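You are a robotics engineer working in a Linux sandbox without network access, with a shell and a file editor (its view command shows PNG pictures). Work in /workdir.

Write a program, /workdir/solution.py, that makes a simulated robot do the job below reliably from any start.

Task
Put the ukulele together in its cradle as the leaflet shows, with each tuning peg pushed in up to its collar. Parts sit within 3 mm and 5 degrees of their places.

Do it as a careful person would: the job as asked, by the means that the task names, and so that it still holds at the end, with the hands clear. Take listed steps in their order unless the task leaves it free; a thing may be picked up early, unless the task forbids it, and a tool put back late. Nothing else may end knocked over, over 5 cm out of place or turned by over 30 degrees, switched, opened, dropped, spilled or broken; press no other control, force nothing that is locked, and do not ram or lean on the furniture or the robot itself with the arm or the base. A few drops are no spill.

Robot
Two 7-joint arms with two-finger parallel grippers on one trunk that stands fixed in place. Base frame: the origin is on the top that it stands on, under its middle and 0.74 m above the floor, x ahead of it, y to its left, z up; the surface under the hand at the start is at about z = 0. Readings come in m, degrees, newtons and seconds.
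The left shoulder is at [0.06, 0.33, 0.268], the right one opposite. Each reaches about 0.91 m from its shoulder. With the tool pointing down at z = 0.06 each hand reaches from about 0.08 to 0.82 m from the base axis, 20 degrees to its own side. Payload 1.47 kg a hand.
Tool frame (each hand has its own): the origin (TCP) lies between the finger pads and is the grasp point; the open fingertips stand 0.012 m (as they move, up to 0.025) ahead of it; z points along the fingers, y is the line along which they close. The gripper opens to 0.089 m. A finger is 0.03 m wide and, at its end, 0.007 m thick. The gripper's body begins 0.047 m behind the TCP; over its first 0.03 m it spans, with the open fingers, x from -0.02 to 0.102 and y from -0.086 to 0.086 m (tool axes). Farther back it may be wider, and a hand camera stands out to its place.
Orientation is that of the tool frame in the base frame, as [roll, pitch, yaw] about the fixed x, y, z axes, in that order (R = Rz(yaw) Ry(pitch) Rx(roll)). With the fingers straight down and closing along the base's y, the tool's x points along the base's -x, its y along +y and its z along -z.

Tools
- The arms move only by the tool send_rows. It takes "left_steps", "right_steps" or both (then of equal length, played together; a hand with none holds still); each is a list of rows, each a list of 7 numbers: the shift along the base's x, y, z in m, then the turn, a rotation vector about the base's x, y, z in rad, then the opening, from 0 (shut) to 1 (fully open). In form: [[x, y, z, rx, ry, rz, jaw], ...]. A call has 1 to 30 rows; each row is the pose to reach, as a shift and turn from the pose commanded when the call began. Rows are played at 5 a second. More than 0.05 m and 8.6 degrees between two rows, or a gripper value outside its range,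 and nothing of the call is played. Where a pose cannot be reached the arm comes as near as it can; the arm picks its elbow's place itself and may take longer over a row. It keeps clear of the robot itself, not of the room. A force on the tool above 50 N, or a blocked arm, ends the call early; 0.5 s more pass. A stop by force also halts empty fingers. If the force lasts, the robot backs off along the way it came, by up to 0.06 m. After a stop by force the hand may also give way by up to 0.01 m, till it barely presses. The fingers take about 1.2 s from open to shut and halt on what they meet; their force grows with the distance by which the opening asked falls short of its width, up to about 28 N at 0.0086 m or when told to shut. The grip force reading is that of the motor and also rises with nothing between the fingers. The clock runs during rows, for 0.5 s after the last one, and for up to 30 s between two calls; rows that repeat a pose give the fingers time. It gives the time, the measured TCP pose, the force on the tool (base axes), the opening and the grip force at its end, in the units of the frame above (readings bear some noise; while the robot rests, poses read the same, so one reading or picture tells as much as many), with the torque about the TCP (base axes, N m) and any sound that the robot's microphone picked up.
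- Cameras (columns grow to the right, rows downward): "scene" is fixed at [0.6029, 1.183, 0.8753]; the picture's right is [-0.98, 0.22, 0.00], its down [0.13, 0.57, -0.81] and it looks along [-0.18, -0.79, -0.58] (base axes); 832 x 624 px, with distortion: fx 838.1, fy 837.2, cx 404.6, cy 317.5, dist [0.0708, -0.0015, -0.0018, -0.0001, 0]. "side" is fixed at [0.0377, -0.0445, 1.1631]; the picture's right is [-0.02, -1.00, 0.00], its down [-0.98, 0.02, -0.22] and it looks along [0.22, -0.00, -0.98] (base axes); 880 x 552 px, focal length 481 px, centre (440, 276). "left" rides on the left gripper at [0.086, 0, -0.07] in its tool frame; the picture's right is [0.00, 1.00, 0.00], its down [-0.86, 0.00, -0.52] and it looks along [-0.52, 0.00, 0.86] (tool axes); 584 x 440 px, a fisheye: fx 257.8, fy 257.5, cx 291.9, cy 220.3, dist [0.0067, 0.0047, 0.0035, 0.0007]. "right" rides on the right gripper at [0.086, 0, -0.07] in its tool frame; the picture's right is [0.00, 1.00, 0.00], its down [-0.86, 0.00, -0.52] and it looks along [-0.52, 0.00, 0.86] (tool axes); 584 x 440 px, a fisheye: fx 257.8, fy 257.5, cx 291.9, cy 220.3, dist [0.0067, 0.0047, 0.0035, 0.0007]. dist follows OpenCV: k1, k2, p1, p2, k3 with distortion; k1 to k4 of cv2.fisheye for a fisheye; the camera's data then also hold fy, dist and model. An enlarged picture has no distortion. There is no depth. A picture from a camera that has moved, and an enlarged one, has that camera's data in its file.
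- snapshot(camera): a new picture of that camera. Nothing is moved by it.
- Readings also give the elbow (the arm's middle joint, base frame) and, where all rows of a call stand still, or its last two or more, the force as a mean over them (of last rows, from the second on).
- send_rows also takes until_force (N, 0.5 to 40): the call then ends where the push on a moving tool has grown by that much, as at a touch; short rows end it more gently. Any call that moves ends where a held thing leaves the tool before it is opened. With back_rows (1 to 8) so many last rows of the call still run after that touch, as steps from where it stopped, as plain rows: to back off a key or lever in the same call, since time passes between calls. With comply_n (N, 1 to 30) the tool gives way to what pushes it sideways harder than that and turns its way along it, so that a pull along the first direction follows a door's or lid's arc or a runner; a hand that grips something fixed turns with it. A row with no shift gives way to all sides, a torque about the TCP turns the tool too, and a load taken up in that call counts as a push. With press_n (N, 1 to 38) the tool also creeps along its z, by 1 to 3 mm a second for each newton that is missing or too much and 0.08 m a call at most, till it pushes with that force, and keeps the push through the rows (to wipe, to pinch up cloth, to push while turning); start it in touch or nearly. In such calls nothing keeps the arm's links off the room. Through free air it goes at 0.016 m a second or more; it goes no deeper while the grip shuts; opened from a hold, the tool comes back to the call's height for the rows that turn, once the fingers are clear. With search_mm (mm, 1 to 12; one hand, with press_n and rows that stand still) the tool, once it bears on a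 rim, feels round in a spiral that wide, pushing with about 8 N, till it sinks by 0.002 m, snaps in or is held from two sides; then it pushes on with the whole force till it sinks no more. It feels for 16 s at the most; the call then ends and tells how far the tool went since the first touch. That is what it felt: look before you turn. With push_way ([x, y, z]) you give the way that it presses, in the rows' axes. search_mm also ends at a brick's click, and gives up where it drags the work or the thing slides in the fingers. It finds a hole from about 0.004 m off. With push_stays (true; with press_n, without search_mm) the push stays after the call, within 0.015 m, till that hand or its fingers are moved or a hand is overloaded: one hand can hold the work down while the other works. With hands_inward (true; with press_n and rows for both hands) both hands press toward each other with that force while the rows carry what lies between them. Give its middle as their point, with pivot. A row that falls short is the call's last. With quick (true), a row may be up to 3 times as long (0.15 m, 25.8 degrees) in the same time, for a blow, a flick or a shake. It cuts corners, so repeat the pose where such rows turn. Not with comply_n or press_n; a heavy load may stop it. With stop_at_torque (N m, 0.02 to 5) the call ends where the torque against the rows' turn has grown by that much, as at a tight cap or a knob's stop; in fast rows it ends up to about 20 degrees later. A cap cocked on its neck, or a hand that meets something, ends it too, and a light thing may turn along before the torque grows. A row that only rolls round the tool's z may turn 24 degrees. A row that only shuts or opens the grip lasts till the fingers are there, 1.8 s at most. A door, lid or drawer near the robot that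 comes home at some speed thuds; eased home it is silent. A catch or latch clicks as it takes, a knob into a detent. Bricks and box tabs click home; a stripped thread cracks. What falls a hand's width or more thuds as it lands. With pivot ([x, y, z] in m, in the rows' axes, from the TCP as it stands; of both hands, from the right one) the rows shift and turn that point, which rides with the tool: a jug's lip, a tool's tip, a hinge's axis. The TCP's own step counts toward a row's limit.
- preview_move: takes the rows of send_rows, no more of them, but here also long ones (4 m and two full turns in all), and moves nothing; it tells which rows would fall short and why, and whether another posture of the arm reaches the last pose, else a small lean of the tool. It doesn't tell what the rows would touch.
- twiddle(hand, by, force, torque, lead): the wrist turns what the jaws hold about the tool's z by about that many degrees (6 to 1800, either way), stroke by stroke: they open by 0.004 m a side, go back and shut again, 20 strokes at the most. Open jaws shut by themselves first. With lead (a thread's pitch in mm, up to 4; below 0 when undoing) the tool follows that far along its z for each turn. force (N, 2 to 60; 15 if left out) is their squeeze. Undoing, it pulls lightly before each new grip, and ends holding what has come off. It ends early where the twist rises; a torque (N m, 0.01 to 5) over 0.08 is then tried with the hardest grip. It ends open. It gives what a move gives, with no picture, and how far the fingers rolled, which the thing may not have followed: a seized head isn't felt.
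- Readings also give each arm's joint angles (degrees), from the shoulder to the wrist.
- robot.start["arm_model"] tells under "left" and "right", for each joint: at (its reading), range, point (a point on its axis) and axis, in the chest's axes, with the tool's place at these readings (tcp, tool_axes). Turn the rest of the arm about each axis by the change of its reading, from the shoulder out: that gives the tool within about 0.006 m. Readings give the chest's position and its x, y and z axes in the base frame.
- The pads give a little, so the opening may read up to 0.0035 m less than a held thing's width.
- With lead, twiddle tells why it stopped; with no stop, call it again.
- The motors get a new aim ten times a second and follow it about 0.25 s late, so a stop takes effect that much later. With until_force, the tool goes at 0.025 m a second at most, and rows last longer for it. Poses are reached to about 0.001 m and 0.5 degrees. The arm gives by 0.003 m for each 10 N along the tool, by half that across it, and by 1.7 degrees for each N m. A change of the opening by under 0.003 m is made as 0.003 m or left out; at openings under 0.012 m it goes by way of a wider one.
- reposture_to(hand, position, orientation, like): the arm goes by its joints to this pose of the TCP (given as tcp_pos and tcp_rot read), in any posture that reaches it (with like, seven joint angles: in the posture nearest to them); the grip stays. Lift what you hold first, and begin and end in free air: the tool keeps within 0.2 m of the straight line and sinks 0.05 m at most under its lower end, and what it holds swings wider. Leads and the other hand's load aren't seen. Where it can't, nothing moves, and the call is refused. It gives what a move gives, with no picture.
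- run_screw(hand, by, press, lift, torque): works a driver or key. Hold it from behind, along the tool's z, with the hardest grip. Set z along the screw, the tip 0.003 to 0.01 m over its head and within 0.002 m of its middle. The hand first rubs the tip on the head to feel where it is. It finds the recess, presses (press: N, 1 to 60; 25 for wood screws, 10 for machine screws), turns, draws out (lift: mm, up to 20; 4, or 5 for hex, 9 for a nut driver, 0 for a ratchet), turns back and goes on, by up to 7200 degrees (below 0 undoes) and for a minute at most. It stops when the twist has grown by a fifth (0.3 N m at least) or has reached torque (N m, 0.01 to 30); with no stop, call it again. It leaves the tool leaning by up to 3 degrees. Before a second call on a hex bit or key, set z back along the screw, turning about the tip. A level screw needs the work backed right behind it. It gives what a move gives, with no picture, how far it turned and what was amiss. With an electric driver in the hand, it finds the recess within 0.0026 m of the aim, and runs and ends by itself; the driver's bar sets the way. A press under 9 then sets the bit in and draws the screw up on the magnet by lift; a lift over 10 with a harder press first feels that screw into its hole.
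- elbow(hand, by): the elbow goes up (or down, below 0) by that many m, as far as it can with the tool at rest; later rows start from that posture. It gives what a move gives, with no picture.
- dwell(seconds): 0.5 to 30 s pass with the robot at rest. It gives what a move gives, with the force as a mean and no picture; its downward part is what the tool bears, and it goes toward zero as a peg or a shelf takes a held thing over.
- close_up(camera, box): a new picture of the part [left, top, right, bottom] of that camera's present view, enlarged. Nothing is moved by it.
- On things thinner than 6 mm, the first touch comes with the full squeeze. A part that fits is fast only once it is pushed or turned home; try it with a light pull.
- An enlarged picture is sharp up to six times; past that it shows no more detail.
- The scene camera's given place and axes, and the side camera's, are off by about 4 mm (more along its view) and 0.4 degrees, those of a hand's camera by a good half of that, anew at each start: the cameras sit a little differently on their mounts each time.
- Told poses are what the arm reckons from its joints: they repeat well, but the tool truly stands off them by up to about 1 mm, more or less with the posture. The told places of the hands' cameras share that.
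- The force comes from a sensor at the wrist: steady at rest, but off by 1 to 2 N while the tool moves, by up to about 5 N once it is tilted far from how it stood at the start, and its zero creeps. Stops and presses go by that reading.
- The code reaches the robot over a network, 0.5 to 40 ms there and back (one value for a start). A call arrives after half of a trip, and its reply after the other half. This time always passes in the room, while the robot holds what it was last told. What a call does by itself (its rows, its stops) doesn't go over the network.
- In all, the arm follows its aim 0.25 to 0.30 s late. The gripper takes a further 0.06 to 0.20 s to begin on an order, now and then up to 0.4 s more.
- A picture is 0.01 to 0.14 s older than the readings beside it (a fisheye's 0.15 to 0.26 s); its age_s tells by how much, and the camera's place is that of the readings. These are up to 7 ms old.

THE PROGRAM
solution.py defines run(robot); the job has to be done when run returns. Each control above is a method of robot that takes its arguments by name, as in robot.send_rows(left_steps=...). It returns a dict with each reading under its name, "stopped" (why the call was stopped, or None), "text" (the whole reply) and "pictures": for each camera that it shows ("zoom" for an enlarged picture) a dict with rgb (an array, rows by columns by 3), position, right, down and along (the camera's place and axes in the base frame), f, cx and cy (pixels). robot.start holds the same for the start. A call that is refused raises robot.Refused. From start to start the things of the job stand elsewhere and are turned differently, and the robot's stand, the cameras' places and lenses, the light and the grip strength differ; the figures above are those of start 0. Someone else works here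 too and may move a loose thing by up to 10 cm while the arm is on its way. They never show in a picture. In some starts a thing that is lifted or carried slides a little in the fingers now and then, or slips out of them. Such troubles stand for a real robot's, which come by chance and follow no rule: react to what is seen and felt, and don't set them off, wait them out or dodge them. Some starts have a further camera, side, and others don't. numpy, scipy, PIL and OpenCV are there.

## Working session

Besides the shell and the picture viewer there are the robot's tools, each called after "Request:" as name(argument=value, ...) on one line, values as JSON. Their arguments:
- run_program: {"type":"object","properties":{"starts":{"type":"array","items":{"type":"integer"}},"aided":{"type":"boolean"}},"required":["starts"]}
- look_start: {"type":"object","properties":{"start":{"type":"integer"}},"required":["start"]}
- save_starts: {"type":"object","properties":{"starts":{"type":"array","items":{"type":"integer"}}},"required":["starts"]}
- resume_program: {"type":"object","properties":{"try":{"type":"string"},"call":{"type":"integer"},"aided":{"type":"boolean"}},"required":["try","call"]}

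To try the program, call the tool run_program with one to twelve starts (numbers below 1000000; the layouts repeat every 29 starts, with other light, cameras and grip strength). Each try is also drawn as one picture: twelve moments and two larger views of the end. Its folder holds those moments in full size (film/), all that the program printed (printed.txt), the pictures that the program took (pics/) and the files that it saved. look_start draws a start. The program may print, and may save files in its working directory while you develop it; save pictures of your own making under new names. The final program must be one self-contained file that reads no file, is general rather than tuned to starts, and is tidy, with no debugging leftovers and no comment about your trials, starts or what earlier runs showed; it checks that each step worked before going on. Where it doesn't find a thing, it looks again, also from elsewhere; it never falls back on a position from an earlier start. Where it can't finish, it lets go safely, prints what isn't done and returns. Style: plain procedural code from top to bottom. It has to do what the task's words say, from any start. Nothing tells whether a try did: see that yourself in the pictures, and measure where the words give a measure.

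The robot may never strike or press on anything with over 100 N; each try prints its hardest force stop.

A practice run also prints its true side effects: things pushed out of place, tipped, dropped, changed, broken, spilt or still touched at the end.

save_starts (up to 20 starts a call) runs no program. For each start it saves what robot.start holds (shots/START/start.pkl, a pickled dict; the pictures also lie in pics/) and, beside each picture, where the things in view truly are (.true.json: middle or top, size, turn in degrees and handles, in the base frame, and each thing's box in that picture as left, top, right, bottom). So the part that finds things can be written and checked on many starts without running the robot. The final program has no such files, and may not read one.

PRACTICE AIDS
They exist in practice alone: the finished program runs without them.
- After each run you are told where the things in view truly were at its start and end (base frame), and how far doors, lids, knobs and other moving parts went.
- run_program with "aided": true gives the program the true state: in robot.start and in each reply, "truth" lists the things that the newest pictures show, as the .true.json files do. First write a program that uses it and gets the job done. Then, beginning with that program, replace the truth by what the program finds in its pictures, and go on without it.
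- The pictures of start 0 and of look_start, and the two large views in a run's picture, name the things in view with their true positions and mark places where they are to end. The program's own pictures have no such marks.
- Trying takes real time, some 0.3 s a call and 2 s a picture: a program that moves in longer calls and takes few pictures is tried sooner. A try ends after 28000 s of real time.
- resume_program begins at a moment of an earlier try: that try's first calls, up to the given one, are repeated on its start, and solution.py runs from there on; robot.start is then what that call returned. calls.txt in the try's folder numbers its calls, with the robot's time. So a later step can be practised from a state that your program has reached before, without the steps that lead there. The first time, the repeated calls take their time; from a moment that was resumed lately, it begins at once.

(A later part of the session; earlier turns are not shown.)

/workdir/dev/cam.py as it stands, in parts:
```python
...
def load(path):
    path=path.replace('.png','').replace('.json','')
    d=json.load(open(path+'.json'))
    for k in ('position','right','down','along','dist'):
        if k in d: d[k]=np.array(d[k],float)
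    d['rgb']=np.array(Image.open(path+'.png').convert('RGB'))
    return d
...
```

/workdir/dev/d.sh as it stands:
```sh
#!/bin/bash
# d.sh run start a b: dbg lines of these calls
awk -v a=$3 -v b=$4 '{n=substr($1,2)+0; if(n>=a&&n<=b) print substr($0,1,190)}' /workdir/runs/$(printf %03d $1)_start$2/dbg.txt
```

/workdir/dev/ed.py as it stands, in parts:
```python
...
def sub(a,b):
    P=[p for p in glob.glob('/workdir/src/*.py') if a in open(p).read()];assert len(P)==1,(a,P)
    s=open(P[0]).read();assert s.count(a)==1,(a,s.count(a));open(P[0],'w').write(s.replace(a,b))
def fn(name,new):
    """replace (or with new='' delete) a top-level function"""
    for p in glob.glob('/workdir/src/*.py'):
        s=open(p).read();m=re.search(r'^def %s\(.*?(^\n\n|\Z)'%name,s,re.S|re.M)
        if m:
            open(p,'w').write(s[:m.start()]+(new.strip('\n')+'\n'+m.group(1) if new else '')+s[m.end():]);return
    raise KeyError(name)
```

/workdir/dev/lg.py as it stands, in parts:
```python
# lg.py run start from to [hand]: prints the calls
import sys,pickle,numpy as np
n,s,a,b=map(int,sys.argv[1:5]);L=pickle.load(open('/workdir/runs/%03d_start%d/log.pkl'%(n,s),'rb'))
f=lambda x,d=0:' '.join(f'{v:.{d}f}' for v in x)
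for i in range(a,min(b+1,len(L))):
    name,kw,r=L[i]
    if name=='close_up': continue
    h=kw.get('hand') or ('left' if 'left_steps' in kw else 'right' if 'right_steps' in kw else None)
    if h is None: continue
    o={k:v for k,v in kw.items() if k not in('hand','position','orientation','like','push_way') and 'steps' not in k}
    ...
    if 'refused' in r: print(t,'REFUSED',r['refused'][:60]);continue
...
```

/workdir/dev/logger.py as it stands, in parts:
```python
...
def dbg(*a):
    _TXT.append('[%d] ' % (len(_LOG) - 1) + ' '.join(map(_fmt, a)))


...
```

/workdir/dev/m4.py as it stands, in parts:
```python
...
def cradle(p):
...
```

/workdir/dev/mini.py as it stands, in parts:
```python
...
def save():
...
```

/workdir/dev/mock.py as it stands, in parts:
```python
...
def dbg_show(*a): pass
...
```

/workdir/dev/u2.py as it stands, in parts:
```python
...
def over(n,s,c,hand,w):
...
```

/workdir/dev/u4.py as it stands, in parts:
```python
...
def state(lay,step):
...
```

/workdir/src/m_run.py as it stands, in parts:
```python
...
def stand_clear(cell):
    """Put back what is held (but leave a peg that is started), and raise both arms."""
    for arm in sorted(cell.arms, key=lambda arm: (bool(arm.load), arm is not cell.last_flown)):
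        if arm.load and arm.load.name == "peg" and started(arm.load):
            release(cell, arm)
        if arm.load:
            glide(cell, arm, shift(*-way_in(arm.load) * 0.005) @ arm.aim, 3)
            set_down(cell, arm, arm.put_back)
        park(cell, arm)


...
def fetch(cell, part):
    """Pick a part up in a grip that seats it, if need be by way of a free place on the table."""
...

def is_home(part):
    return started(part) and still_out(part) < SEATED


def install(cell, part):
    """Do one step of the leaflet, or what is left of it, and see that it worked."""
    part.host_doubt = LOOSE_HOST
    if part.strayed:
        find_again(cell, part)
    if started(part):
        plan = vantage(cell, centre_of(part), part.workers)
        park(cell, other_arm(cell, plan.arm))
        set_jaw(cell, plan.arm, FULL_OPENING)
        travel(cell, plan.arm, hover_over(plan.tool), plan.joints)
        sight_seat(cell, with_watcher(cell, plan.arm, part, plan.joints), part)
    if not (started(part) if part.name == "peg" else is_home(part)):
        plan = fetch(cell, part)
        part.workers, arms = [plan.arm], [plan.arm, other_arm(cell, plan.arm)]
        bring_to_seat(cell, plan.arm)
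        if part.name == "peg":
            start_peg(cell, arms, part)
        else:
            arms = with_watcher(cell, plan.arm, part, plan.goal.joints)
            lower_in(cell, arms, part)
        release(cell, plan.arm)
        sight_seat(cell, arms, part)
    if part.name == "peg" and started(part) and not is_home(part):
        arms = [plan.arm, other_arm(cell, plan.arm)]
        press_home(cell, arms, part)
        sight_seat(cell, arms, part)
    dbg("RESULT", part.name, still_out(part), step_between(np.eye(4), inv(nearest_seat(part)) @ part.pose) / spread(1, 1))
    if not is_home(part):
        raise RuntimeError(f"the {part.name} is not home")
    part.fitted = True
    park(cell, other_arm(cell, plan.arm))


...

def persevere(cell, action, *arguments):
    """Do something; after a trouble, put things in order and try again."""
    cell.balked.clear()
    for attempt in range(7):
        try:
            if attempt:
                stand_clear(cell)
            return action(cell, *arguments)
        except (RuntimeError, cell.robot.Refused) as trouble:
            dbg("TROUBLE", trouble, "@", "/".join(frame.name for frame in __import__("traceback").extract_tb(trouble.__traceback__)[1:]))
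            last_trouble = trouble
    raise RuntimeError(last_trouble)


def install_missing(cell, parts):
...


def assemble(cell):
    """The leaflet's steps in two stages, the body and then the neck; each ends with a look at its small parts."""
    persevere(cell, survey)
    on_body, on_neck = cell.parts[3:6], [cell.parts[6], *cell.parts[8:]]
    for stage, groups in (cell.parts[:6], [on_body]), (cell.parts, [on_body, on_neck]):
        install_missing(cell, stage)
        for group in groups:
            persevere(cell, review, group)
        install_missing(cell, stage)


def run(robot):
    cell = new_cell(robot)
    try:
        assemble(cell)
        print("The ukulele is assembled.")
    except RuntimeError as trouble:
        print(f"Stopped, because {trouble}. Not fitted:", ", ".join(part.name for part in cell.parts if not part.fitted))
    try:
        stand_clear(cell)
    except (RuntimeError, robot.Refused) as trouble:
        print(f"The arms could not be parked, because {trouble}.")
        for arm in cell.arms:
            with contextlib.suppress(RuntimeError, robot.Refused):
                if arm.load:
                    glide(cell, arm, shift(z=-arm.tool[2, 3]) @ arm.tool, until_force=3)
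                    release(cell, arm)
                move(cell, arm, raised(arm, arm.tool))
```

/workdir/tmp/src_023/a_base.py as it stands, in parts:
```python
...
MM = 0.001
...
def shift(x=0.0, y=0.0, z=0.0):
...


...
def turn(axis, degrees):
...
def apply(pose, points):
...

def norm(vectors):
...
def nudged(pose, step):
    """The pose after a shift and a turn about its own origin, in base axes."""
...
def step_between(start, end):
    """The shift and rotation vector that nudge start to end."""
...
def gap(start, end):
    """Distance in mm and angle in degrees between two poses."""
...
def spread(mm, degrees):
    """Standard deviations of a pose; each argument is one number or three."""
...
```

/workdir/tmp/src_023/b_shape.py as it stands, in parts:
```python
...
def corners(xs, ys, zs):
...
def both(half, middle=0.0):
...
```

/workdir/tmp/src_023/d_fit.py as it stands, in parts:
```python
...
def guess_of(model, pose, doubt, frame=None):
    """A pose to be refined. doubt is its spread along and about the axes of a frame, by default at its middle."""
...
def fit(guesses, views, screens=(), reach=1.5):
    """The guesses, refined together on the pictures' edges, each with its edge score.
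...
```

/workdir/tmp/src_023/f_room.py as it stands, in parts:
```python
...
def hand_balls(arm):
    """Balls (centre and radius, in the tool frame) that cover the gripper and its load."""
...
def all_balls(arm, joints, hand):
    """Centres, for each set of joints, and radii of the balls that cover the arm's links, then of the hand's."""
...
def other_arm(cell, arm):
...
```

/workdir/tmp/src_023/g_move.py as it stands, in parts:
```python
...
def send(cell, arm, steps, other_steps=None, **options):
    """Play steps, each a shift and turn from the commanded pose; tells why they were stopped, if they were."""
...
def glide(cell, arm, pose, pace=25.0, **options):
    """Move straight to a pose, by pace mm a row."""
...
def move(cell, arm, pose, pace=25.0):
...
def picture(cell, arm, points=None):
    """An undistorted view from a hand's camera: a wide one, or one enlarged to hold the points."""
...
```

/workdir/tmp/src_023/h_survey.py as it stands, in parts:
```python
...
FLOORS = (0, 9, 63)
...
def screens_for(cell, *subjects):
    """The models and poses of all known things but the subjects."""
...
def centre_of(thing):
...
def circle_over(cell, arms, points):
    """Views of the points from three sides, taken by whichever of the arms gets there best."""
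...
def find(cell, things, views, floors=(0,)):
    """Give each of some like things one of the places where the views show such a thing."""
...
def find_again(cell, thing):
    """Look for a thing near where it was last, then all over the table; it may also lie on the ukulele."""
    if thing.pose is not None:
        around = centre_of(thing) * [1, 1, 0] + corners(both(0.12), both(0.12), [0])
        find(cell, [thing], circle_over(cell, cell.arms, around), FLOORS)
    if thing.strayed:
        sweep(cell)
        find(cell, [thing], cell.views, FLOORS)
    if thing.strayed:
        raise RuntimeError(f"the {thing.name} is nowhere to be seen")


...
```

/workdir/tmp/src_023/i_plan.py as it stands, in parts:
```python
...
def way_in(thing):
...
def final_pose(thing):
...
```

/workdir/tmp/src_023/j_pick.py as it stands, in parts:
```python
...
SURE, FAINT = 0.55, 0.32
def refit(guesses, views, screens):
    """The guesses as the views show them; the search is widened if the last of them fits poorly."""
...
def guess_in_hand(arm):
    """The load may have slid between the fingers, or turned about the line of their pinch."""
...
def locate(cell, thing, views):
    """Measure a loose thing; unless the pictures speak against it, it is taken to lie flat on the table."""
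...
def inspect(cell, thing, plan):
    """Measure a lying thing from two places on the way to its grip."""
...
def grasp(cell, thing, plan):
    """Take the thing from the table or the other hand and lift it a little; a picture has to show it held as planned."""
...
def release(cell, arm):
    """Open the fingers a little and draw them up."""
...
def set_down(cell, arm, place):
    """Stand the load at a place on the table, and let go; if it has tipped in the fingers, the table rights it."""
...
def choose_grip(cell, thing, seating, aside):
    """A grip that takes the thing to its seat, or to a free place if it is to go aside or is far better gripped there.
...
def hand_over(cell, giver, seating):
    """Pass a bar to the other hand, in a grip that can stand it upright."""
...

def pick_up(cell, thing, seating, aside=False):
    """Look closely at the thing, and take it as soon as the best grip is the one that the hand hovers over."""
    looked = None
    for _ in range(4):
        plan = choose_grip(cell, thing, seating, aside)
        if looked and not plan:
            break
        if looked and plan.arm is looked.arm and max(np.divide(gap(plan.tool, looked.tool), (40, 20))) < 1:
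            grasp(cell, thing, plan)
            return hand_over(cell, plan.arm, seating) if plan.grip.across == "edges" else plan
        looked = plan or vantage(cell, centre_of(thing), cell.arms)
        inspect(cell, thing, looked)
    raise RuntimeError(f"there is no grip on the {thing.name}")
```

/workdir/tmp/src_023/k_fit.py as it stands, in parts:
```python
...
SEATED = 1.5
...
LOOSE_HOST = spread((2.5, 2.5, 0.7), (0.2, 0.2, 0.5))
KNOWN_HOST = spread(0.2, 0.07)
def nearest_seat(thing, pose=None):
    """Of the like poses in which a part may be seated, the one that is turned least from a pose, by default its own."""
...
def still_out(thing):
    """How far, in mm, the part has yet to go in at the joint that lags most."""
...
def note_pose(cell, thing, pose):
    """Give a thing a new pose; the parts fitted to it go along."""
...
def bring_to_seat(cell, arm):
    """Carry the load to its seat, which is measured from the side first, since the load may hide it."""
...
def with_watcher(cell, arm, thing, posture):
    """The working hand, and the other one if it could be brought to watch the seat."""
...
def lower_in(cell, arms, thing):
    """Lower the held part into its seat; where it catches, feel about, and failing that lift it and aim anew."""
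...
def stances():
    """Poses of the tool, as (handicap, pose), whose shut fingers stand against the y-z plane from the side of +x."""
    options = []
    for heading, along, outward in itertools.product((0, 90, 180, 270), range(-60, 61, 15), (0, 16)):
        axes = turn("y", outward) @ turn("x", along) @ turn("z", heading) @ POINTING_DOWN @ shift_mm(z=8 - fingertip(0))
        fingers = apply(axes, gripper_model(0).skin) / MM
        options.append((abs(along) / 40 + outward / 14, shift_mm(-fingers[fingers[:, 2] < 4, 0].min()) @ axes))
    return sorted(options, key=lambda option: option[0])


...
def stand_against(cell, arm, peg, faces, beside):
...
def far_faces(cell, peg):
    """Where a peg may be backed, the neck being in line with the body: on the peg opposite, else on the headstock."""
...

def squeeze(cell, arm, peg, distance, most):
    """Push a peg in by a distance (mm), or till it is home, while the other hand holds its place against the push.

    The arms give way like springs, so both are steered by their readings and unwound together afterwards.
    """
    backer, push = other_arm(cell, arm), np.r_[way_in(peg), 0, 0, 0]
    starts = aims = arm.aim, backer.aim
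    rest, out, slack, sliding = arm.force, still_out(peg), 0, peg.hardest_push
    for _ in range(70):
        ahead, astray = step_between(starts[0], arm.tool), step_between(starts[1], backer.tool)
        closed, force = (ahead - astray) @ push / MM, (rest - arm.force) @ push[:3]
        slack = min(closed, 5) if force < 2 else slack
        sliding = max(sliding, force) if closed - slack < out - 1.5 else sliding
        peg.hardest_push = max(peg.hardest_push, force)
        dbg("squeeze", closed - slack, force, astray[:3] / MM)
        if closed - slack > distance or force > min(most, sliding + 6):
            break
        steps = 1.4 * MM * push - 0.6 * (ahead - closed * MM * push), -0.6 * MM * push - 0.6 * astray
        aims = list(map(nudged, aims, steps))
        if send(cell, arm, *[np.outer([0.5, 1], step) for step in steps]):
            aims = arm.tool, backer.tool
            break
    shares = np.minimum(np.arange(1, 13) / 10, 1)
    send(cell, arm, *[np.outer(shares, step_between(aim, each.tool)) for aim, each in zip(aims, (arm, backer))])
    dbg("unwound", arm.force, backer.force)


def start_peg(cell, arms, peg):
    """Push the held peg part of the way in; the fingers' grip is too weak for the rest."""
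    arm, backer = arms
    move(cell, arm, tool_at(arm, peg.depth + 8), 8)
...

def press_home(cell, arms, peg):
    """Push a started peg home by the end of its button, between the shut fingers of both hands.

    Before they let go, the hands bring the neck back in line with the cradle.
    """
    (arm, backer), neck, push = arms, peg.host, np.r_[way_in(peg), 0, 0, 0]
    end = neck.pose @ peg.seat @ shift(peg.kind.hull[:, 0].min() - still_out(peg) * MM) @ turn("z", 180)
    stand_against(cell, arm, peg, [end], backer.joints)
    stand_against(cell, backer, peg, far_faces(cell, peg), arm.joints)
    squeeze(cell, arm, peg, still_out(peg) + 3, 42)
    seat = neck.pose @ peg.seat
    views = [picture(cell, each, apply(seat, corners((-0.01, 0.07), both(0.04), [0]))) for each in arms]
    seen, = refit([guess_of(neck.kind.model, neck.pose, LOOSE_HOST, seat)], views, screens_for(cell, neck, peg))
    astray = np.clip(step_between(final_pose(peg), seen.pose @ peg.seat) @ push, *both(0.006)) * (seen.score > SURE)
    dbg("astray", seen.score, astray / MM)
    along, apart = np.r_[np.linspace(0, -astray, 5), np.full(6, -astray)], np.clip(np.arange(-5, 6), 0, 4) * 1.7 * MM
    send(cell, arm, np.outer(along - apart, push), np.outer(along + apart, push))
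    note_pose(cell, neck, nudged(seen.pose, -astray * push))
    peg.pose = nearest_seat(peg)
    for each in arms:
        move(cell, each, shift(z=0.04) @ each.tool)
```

View /workdir/tmp/a.png

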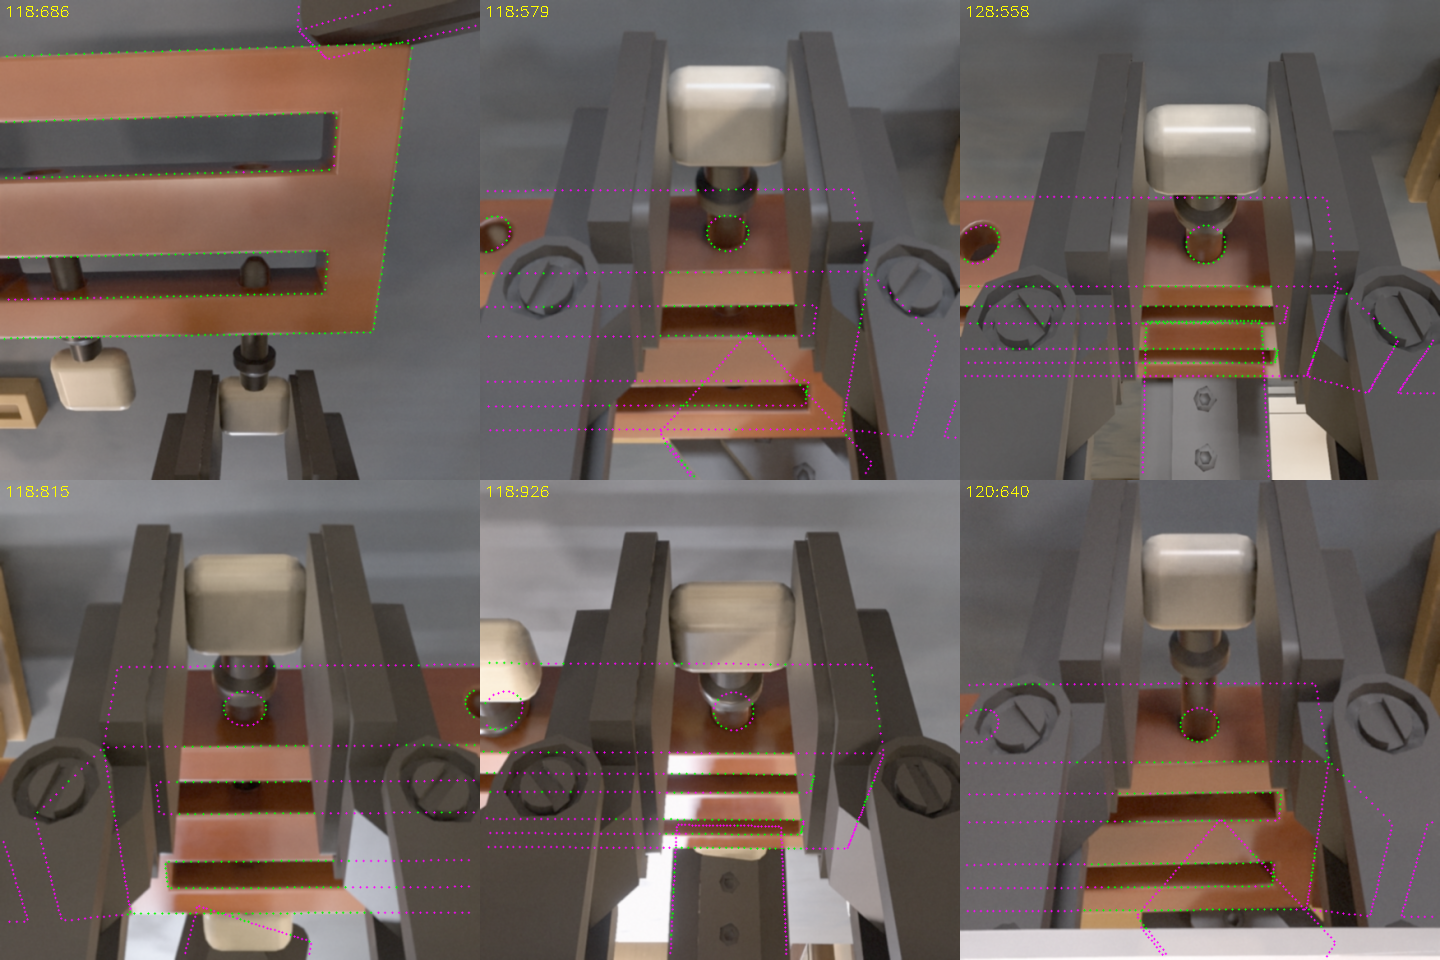

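```bash
cd /workdir/dev; python3 - <<'E'
from ed import *
fn('started','''def off_line(thing):
    """How far, in mm, the middle of a part is from the line along which it goes in."""
    return norm(np.cross(apply(nearest_seat(thing), thing.kind.middle) - centre_of(thing), way_in(thing))) / MM


def started(thing):
    """Whether the part is in line with its seat and some way in."""
    return off_line(thing) < 4 and gap(nearest_seat(thing), thing.pose)[1] < 10 and -3 < still_out(thing) < thing.depth - 2.5


def at_hole(thing):
    """Whether the part is a peg that stands where, unless it is held, only its hole can bear it."""
    return thing.name == "peg" and off_line(thing) < 8 and abs(still_out(thing)) < thing.depth + 12


def is_home(thing):
    """Whether the part is seated; only the string guide is free to slide along its seat."""
    return started(thing) and still_out(thing) < SEATED and (thing.name != "string guide" or off_line(thing) < 1.8)
''')
fn('sight_seat','''def follow_neck(cell, peg, views):
    """Measure the neck at a peg's hole. It swings in the cradle, and one edge of its slots is much like the next."""
    neck, screens = peg.host, screens_for(cell, peg.host, peg)
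    poses = [neck.pose] + [neck.host.home @ turn("z", swing) @ neck.seat for swing in np.linspace(*both(1.5), 7)]
    guesses = [guess_of(neck.kind.model, pose, LOOSE_HOST, pose @ peg.seat) for pose in poses]
    best = max((fit([guess], views, screens, 2.5)[0] for guess in guesses), key=lambda each: each.score)
    dbg("neck", best.score, step_between(final_pose(peg), best.pose @ peg.seat) / spread(1, 1))
    if best.score < FAINT:
        raise RuntimeError("the headstock cannot be made out")
    note_pose(cell, neck, best.pose)


def measure_joint(cell, thing, views, guess=None):
    """Measure a part and what it goes into in the same views; tells whether the part could be made out."""
    if thing.name == "peg":
        follow_neck(cell, thing, views)
    host, seat = thing.host, nearest_seat(thing)
    guesses = [guess_of(host.kind.model, host.pose, thing.host_doubt, shift(*apply(seat, thing.joints).mean(axis=0))),
               guess or guess_of(thing.kind.model, thing.pose, spread(2.5, 3))]
    seen_host, seen_part = refit(guesses, views, screens_for(cell, thing, host))
    dbg("sight", len(views), (seen_host.score, seen_part.score), "host", step_between(seat, seen_host.pose @ inv(host.pose) @ seat) / spread(1, 1), "part", step_between(thing.pose, seen_part.pose) / spread(1, 1))
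    dbg_show("host", views, seen_host.model, seen_host.pose, screens_for(cell, thing, host))
    dbg_show("part", views, seen_part.model, seen_part.pose, screens_for(cell, thing, host))
    if seen_host.score > FAINT:
        note_pose(cell, host, seen_host.pose)
    if seen_host.score > SURE and thing.name != "peg":
        thing.host_doubt = KNOWN_HOST
    if seen_part.score > FAINT:
        thing.pose = seen_part.pose
    return seen_part.score


def sight_seat(cell, arms, thing):
    """Measure a part at its seat, from the working hand and the watching one."""
    arm, seat = arms[0], nearest_seat(thing)
    around = (thing.joints[:, None] + np.array(corners(both(30), both(30), [0])) * MM).reshape(-1, 3)
    close = np.vstack([apply(thing.pose, around), apply(seat, around)])
    whole = np.vstack([close, apply(thing.pose, thing.kind.hull)])
    views = [picture(cell, each, points) for each in arms for points in ([close, whole] if thing.name == "neck" else [whole])]
    if measure_joint(cell, thing, views, arm.load and guess_in_hand(arm)) < FAINT:
        raise RuntimeError(f"the {thing.name} cannot be made out at its seat")
    arm.hold = inv(arm.tool) @ thing.pose


def examine(cell, parts):
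    """Look at some parts that ought to be at their seats from all round, and note which of them are home."""
    views = circle_over(cell, cell.arms, np.vstack([apply(part.pose, part.kind.hull) + 0.015 * np.array(corner)
                                                    for part in parts for corner in corners(both(1), both(1), [0])]))
    for part in parts:
        part.host_doubt = LOOSE_HOST
        part.strayed = measure_joint(cell, part, views) < FAINT + 0.1
        part.fitted = not part.strayed and is_home(part)
        dbg("examined", part.name, part.fitted, still_out(part), step_between(np.eye(4), inv(nearest_seat(part)) @ part.pose) / spread(1, 1))
''')
sub('''in the same views; tells whether the part could be made out."""''','''in the same views; gives the part's edge score."""''')
sub('''fingers[fingers[:, 2] < 4, 0].min()''','''fingers[np.abs(fingers[:, 2]) < 5, 0].min()''')
fn('squeeze','''def squeeze(cell, arm, peg, distance, most):
    """Push a peg in by a distance (mm), or till it is home, while the other hand bears the push instead of the cradle.

    The arms give way like springs, so both are steered by their readings and unwound together afterwards.
    """
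    backer, push = other_arm(cell, arm), np.r_[way_in(peg), 0, 0, 0]
    starts = aims = arm.aim, backer.aim
    rests, out, slack, station, sliding = (arm.force, backer.force), still_out(peg), 0, 0, peg.hardest_push
    for _ in range(70):
        ahead, astray = step_between(starts[0], arm.tool), step_between(starts[1], backer.tool)
        closed = (ahead - astray) @ push / MM
        force, backing = (rests[0] - arm.force) @ push[:3], (backer.force - rests[1]) @ push[:3]
        slack = min(closed, 6) if min(force - 2, backing - 1) < 0 else slack
        sliding = max(sliding, force) if closed - slack < out - 1.5 else sliding
        peg.hardest_push = max(peg.hardest_push, force)
        dbg("squeeze", closed - slack, force, backing, astray[:3] / MM)
        if closed - slack > distance or force > min(most, sliding + 6):
            break
        give = 0.4 * np.clip(force - backing - np.clip(force - backing, *both(0.7)), *both(3.5)) * (abs(station) < 8)
        station -= give
        steps = ((1.4 - give) * MM * push - 0.6 * (ahead - (closed + station) * MM * push),
                 -0.4 * MM * push - 0.6 * (astray - station * MM * push))
        aims = list(map(nudged, aims, steps))
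        if send(cell, arm, *[np.outer([0.5, 1], step) for step in steps]):
            aims = arm.tool, backer.tool
            break
    shares = np.minimum(np.arange(1, 13) / 10, 1)
    send(cell, arm, *[np.outer(shares, step_between(aim, each.tool)) for aim, each in zip(aims, (arm, backer))])
    dbg("unwound", arm.force, backer.force)
''')
fn('press_home','''def press_home(cell, arms, peg):
    """Push a started peg home by the end of its button, between the shut fingers of both hands.

    Before they let go, the hands bring the neck back in line with the cradle.
    """
    (arm, backer), neck, push = arms, peg.host, np.r_[way_in(peg), 0, 0, 0]
    end = neck.pose @ peg.seat @ shift(peg.kind.hull[:, 0].min() - still_out(peg) * MM) @ turn("z", 180)
    stand_against(cell, arm, peg, [end], backer.joints)
    stand_against(cell, backer, peg, far_faces(cell, peg), arm.joints)
    squeeze(cell, arm, peg, still_out(peg) + 5, 40)
    headstock = apply(neck.pose @ peg.seat, corners((-0.01, 0.07), both(0.04), [0]))
    follow_neck(cell, peg, [picture(cell, each, headstock) for each in arms])
    astray = np.clip(step_between(final_pose(peg), neck.pose @ peg.seat) @ push, *both(0.006))
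    dbg("astray", 0.0, astray / MM)
    along, apart = np.r_[np.linspace(0, -astray, 8), np.full(6, -astray)], np.clip(np.arange(-8, 6), 0, 4) * 1.7 * MM
    send(cell, arm, np.outer(along - apart, push), np.outer(along + apart, push))
    note_pose(cell, neck, nudged(neck.pose, -astray * push))
    peg.pose = nearest_seat(peg)
    for each in arms:
        move(cell, each, shift(z=0.04) @ each.tool)
''')
fn('vantage','')
fn('pick_up','''def pick_up(cell, thing, seating, aside=False):
    """Look closely at the thing, and take it as soon as the best grip is the one that the hand hovers over."""
    looked = None
    for look in range(5):
        plan = choose_grip(cell, thing, seating, aside)
        if look and not plan:
            break
        if not plan:
            locate(cell, thing, circle_over(cell, cell.arms, apply(thing.pose, thing.kind.hull)))
        elif looked and plan.arm is looked.arm and max(np.divide(gap(plan.tool, looked.tool), (40, 20))) < 1:
            grasp(cell, thing, plan)
            return hand_over(cell, plan.arm, seating) if plan.grip.across == "edges" else plan
        else:
            inspect(cell, thing, plan)
        looked = plan
    raise RuntimeError(f"there is no grip on the {thing.name}")
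''')
E
python3 - <<'E'
import re
p='/workdir/src/m_run.py';s=open(p).read()
a=s.index('def is_home');b=s.index('def persevere')
s=s[:a]+'''def install(cell, part):
    """Do one step of the leaflet, or what is left of it, and see that it worked."""
    if part.strayed:
        find_again(cell, part)
    if started(part) or at_hole(part):
        examine(cell, [part])
        stand_clear(cell)
    if not (part.fitted or part.strayed or at_hole(part)):
        plan = fetch(cell, part)
        part.workers, part.host_doubt = [plan.arm, other_arm(cell, plan.arm)], LOOSE_HOST
        bring_to_seat(cell, plan.arm)
        if part.name == "peg":
            start_peg(cell, part.workers, part)
        else:
            part.workers = with_watcher(cell, plan.arm, part, plan.goal.joints)
            lower_in(cell, part.workers, part)
        release(cell, plan.arm)
        sight_seat(cell, part.workers, part)
        part.fitted = is_home(part) and part.name != "peg"
    if at_hole(part) and not (part.fitted or part.strayed):
        press_home(cell, part.workers, part)
        examine(cell, [part])
    dbg("RESULT", part.name, still_out(part), step_between(np.eye(4), inv(nearest_seat(part)) @ part.pose) / spread(1, 1))
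    if not part.fitted:
        raise RuntimeError(f"the {part.name} is not home")


'''+s[b:]
a=s.index('def assemble');b=s.index('def run(')
s=s[:a]+'''def assemble(cell):
    """The leaflet's steps in three stages; after each, the loose-sitting parts are looked over till all are home."""
    persevere(cell, survey)
    on_body, on_neck, pegs = cell.parts[3:6], cell.parts[6:8], cell.parts[8:]
    for last, groups in (6, [on_body]), (12, [pegs, on_neck, on_body]):
        for _ in range(5):
            if not all(part.fitted for part in cell.parts[:last]):
                install_missing(cell, cell.parts[:last])
                for group in groups:
                    persevere(cell, examine, group)
    if not all(part.fitted for part in cell.parts):
        raise RuntimeError("not all parts stay in place")


'''+s[b:]
s=s.replace("steps in three stages","steps in two stages")
s=s.replace('''        if arm.load and arm.load.name == "peg" and started(arm.load):
            release(cell, arm)
        if arm.load:
            glide(cell, arm, shift(*-way_in(arm.load) * 0.005) @ arm.aim, 3)
            set_down(cell, arm, arm.put_back)
''','''        if arm.load and at_hole(arm.load):
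            if started(arm.load) or glide(cell, arm, shift(*-way_in(arm.load) * 0.02) @ arm.aim, 1, until_force=4):
                release(cell, arm)
        if arm.load:
            set_down(cell, arm, arm.put_back)
''').replace("(but leave a peg that is started)","(but leave a peg that sticks in its hole)")
open(p,'w').write(s)
E
python3 - <<'E'
from ed import *
sub('''        find(cell, [thing], circle_over(cell, cell.arms, around), FLOORS)
''','''        views = circle_over(cell, cell.arms, around)
        seen, = refit([guess_of(thing.kind.model, thing.pose, spread(3, 4))], views, screens_for(cell, thing))
        dbg("still there?", seen.score, gap(seen.pose, thing.pose))
        if seen.score > SURE:
            thing.pose, thing.strayed = seen.pose, False
        else:
            find(cell, [thing], views, FLOORS)
''')
E
cd ..; dev/build.sh; cd dev; ./d.sh 23 120 334 375 | cut -c1-170 | grep -v SAYS; python3 lg.py 23 120 336 362 | cut -c1-150
```

```text
2172 solution.py
[335] plan saddle right True 14.25 2.21 4 13.0 [7.14 -0.0 18.65][180.0 15.0 -0.0] [-157.0 -50.0 -87.0 166.0 122.0 -58.0 -132.0]
[340] REFUSED reposture_to it found no way there; nothing moved
[342] REFUSED reposture_to it found no way there; nothing moved
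[343] TROUBLE the right arm did not arrive: None @ install/fetch/pick_up/inspect/step_aside/travel/fly/swing/swing/swing/swing/move/balk
[347] plan saddle right True 14.65 2.21 4 13.0 [7.14 -0.0 18.65][180.0 15.0 -0.0] [-157.0 -50.0 -87.0 166.0 122.0 -58.0 -132.0]
[352] TROUBLE the right arm was stopped on its way @ install/fetch/pick_up/inspect/step_aside/travel/fly/swing/swing/swing
[356] plan saddle right True 14.65 2.21 4 13.0 [7.14 -0.0 18.65][180.0 15.0 -0.0] [-157.0 -50.0 -87.0 166.0 122.0 -58.0 -132.0]
[360] TROUBLE the right arm was stopped on its way @ install/fetch/pick_up/inspect/step_aside/travel/fly/swing/swing/swing
[364] plan saddle right True 14.65 2.21 4 13.0 [7.14 -0.0 18.65][180.0 15.0 -0.0] [-157.0 -50.0 -87.0 166.0 122.0 -58.0 -132.0]
336 send r n3[0.0 0.0 0.0]  p[321.0 234.0 129.8] q[63 34 3 86 -1 60 66] 
337 repo r like[34 11 2 86 -1 24 56]  p[638.9 80.5 511.1] q[33 12 2 86 -2 24 56] 
338 repo r like[4 -11 1 87 -1 -12 45]  p[548.2 -276.1 906.6] q[4 -12 2 86 -0 -11 44] 
339 repo r like[-25 -34 1 87 -1 -47 34]  p[112.3 -343.7 1061.6] q[-23 -34 1 87 -0 -47 32] 
340 repo r like[-54 -57 0 88 -1 -83 24]  REFUSED it found no way there; nothing moved
341 repo r like[-39 -46 0 87 -1 -65 28]  p[-68.6 -218.4 1014.1] q[-37 -45 1 87 -1 -65 26] 
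342 repo r like[-54 -57 0 88 -1 -83 24]  REFUSED it found no way there; nothing moved
343 send r n12[-73.2 178.6 -118.8]  p[-136.3 -58.9 907.9] q[-46 -56 4 89 -6 -81 18] 
344 repo r like[-23 -39 2 90 -3 15 9]  p[310.1 -414.6 977.0] q[-22 -39 1 90 -5 15 10] 
345 repo r like[0 -22 0 90 0 112 0]  p[363.2 -329.5 512.5] q[1 -22 -1 90 -0 112 0] 
347 send r n3[0.0 0.0 0.0]  p[363.6 -329.7 512.6] q[1 -22 -1 90 -0 112 0] 
348 send r n3[0.0 0.0 0.0]  p[363.6 -329.8 512.5] q[1 -22 -1 90 -0 112 0] 
349 repo r like[1 -66 -1 90 0 37 -81]  p[59.7 -338.2 966.9] q[91 -45 29 85 -111 95 -47] 
350 repo r like[31 -49 21 101 -51 51 -67]  p[228.5 -96.9 828.8] q[31 -49 21 102 -51 50 -67] 
351 repo r like[-30 -52 14 118 9 6 -88]  p[377.2 -340.9 836.2] q[-29 -52 14 118 6 6 -86] 
352 repo r like[-90 -56 7 134 68 -38 -107]  p[136.8 -569.3 826.6] q[-69 -57 10 129 46 -22 -99] stopped (right hand): the force on the tool passed
353 repo r like[0 -57 7 129 0 40 -39]  p[403.3 -271.5 618.2] q[1 -56 6 129 -1 40 -39] 
354 repo r like[0 -22 0 90 0 112 0]  p[363.6 -330.8 511.9] q[-1 -22 0 90 0 112 -0] 
356 send r n3[0.0 0.0 0.0]  p[363.7 -330.4 512.2] q[-1 -22 0 90 0 112 -0] 
357 send r n3[0.0 0.0 0.0]  p[363.7 -330.4 512.1] q[-1 -22 0 90 0 112 -0] 
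358 repo r like[-10 -34 8 83 1 122 -5]  p[262.6 -310.3 588.1] q[-8 -34 8 84 1 122 -5] 
359 repo r like[-151 -61 0 90 0 112 -0]  p[-13.4 -372.5 647.8] q[-62 -49 15 83 -46 141 60] 
360 repo r like[-82 -49 -4 102 -3 85 12]  p[54.4 -571.3 633.6] q[-79 -52 -3 103 -7 88 16] stopped (right hand): the force on the tool passed
361 repo r like[-72 -56 12 90 -15 90 19]  p[142.4 -468.9 734.4] q[-71 -56 12 90 -16 90 20] 
362 repo r like[0 -22 0 90 0 112 0]  p[363.3 -330.0 511.8] q[-0 -22 0 90 0 112 -0] 
```

```bash
cd /workdir/dev; for d in ../runs/02[23]_start*; do echo -n "${d##*start}: $(grep -h ' table' $d/dbg.txt | head -1 | cut -d' ' -f3-) b$(grep -h calibrated $d/dbg.txt | tail -1 | sed -E 's/.*\] \[([-0-9]+)[0-9.]* ([0-9]+).*/\1,\2/'); "; done; echo; python3 - <<'E'
from u4 import *
cell,t=state(4,5);a=cell.arms[1]
for q in [-69,-57,10,129,46,-22,-99],[-79,-52,-3,103,-7,88,16],[-90,-56,7,134,68,-38,-107],[-82,-49,-4,102,-3,85,12]:
    a.opening=13;c,r=all_balls(a,np.array(q,float),hand_balls(a));print((c[0,:,1]-r).min().round(3))
E
python3 - <<'E'
from PIL import Image
Image.open('/workdir/shots/4/pics/000_scene.png').save('/workdir/tmp/a.png')
E
```

```text
100: [-0.07 -0.57] [0.77 0.65] b320,179; 101: [-0.07 -0.57] [0.77 0.65] b319,179; 102: [-0.07 -0.57] [0.77 0.66] b318,180; 87: [-0.06 -0.57] [0.77 0.65] b319,180; 89: [-0.06 -0.57] [0.77 0.65] b319,179; 91: [-0.06 -0.57] [0.77 0.66] b319,180; 96: [-0.06 -0.57] [0.77 0.65] b319,180; 99: [-0.06 -0.57] [0.77 0.65] b319,179; 116: [-0.06 -0.57] [0.78 0.65] b320,180; 117: [-0.11 -0.62] [0.73 0.6] b268,130; 118: [-0.06 -0.57] [0.77 0.65] b321,180; 120: [-0.06 -0.57] [0.77 0.66] b320,180; 124: [-0.11 -0.62] [0.72 0.6] b269,129; 125: [-0.06 -0.57] [0.77 0.65] b320,179; 128: [-0.06 -0.57] [0.78 0.65] b320,181; 129: [-0.06 -0.57]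 [0.77 0.66] b320,180; 131: [-0.07 -0.58] [0.77 0.66] b318,180; 143: [-0.08 -0.58] [0.78 0.65] b319,180; 
-0.59
-0.61
-0.604
-0.632
```

View /workdir/tmp/a.png

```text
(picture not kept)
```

```bash
cd /workdir/dev; sort -n ../tmp/mock.txt | grep -E "^[0-9]" | sed -E 's/ [0-9]+s [0-9]+//; s/ peg:.*peg:[a-z*]*[0-9]+//; s/ [a-z]{3}:[lr][0-8]\b//g; s/ \/[lr][0-9]//g' | cut -c1-110 | tr '\n' '|'; echo; ./d.sh 23 117 612 627 | cut -c1-150; python3 lg.py 23 117 617 635 | cut -c1-100; python3 -c "
import pickle;print(pickle.load(open('/workdir/shots/0/start.pkl','rb'))['arm_model']['right']['range'])"
```

```text
0 bri:l*s4|1 bra:r10 ros:l*s2 sad:r*e5 sad:l*s15 str:l9|2 ros:l*s3 sad:l*s5|3 ros:l*s6 sad:r9|4 ros:l*s3 sad:r14|5 bra:r11 ros:l*s4|6 str:r12|7 sad:r15|8 bri:l*s4 str:l*s5|9 str:r*s4|10 bri:r9 str:l10|11 ros:l*s3|12|13 ros:l*s4|14|15 str:l*s5 ros:l*s9|16 ros:l*s4 str:r*s4|17|18 bri:l*s2 ros:r*s7 sad:l9|19|20 sad:l*s4|21 ros:l*s5 str:l*s5|22 bri:l*s3 sad:l*s6 str:r*e13|23|24 bri:l*s4|25 bri:l*s3 <there is no grip on the peg @ pick_up> peg:r*|26 sad:r*s6 ros:l*s7 bri:r9|27 ros:l*s3 sad:r*e8 sad:r*e4 sad:l*s14|28|
[612] review rosette 0.86 [-0.11 -0.33 -0.63 0.15 -0.12 -0.03]
[612] review bridge 0.58 [0.73 0.05 0.52 -1.26 -0.63 -0.5]
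[612] review saddle 0.9 [0.86 -0.12 0.7 0.62 0.06 -0.11]
[612] plan string guide right ends 13.46 3.66 36 45.0 [-0.0 -8.83 17.3][-180.0 30.0 -90.0] [-31.0 -24.0 2.0 177.0 8.0 53.0 8.0]
[621] locate string guide [0.82 0.8 0.24] [160.08 -363.35 14.71][0.0 0.01 47.37] moved [1.85 3.36]
[621] plan string guide right ends 13.28 3.24 36 45.0 [-0.0 -7.78 15.47][-180.0 30.0 -90.0] [-26.0 -19.0 -6.0 175.0 5.0 54.0 8.0]
[623] SAYS right hand out of reach, approached as far as the arm can: row 2 (row 2: the arm would meet the robot's body; short by 0.003 m and 0.0 degr
[626] grasped 36.0 36 [0.0 -0.1 -0.7]
[627] SAYS right hand out of reach, approached as far as the arm can: row 4 (row 4: the arm would meet the robot's body; short by 0.004 m and 0.0 degr
[627] TROUBLE the right arm did not arrive: None @ install/fetch/pick_up/grasp/move/balk
617 send r n3[0.0 0.1 0.1]  p[140.2 -438.8 127.3] q[-47 -38 -1 166 -4 79 -3] 
619 send r n5[37.4 60.2 0.0]  p[177.5 -378.4 127.4] q[-37 -42 7 168 8 80 7] 
620 send r n4[0.0 -0.0 -43.9]  p[177.3 -377.8 83.6] q[-37 -34 8 172 9 69 6] 
622 send r n3[0.0 0.0 0.0]  p[177.4 -377.9 83.7] q[-37 -34 8 172 9 69 6] 
623 send r n4[-11.7 9.6 -31.4]  p[166.8 -369.7 54.7] q[-37 -26 7 174 10 62 4] 
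624 send r n12[-0.5 0.6 -24.0] {'until_force': 6} p[166.4 -369.5 31.1] q[-17 -20 -16 175 0 54 11] 
625 send r n3[0.0 0.0 0.0]  p[166.5 -369.6 31.2] q[-17 -20 -16 175 0 54 11] 
626 send r n3[0.0 0.0 0.0]  p[166.5 -369.6 31.2] q[-17 -20 -16 175 0 54 11] 
627 send r n8[0.3 -0.3 30.3]  p[166.2 -369.3 46.9] q[-18 -25 -16 174 -1 59 12] 
628 send r n4[0.0 0.0 5.0]  p[166.8 -369.3 52.1] q[24 -52 -72 171 -40 74 46] 
629 send r n6[0.3 0.2 97.2]  p[167.1 -369.4 81.2] q[20 -57 -63 170 -34 81 45] 
630 send r n4[0.0 0.0 5.0]  p[166.6 -369.3 85.4] q[21 -59 -63 170 -34 83 46] 
631 send r n5[-0.2 0.0 63.6]  p[166.8 -369.4 87.4] q[20 -59 -63 170 -34 84 46] 
632 send r n4[0.0 0.0 5.0]  p[166.5 -369.6 91.8] q[21 -61 -63 169 -34 86 48] 
633 send r n5[-0.1 -0.2 57.2]  p[166.7 -368.2 92.8] q[37 -105 -78 165 -52 118 76] stopped in row 1 (
634 send r n4[0.0 0.0 5.0]  p[166.5 -368.1 97.4] q[37 -101 -76 165 -50 114 74] 
635 send r n5[-0.0 0.5 51.8]  p[165.2 -365.0 119.9] q[37 -98 -70 164 -44 112 74] stopped in row 3 (r
[[-175.0, 175.0], [-116.0, 118.0], [-175.0, 175.0], [-3.0, 181.0], [-175.0, 175.0], [-95.0, 178.0], [-175.0, 175.0]]
```

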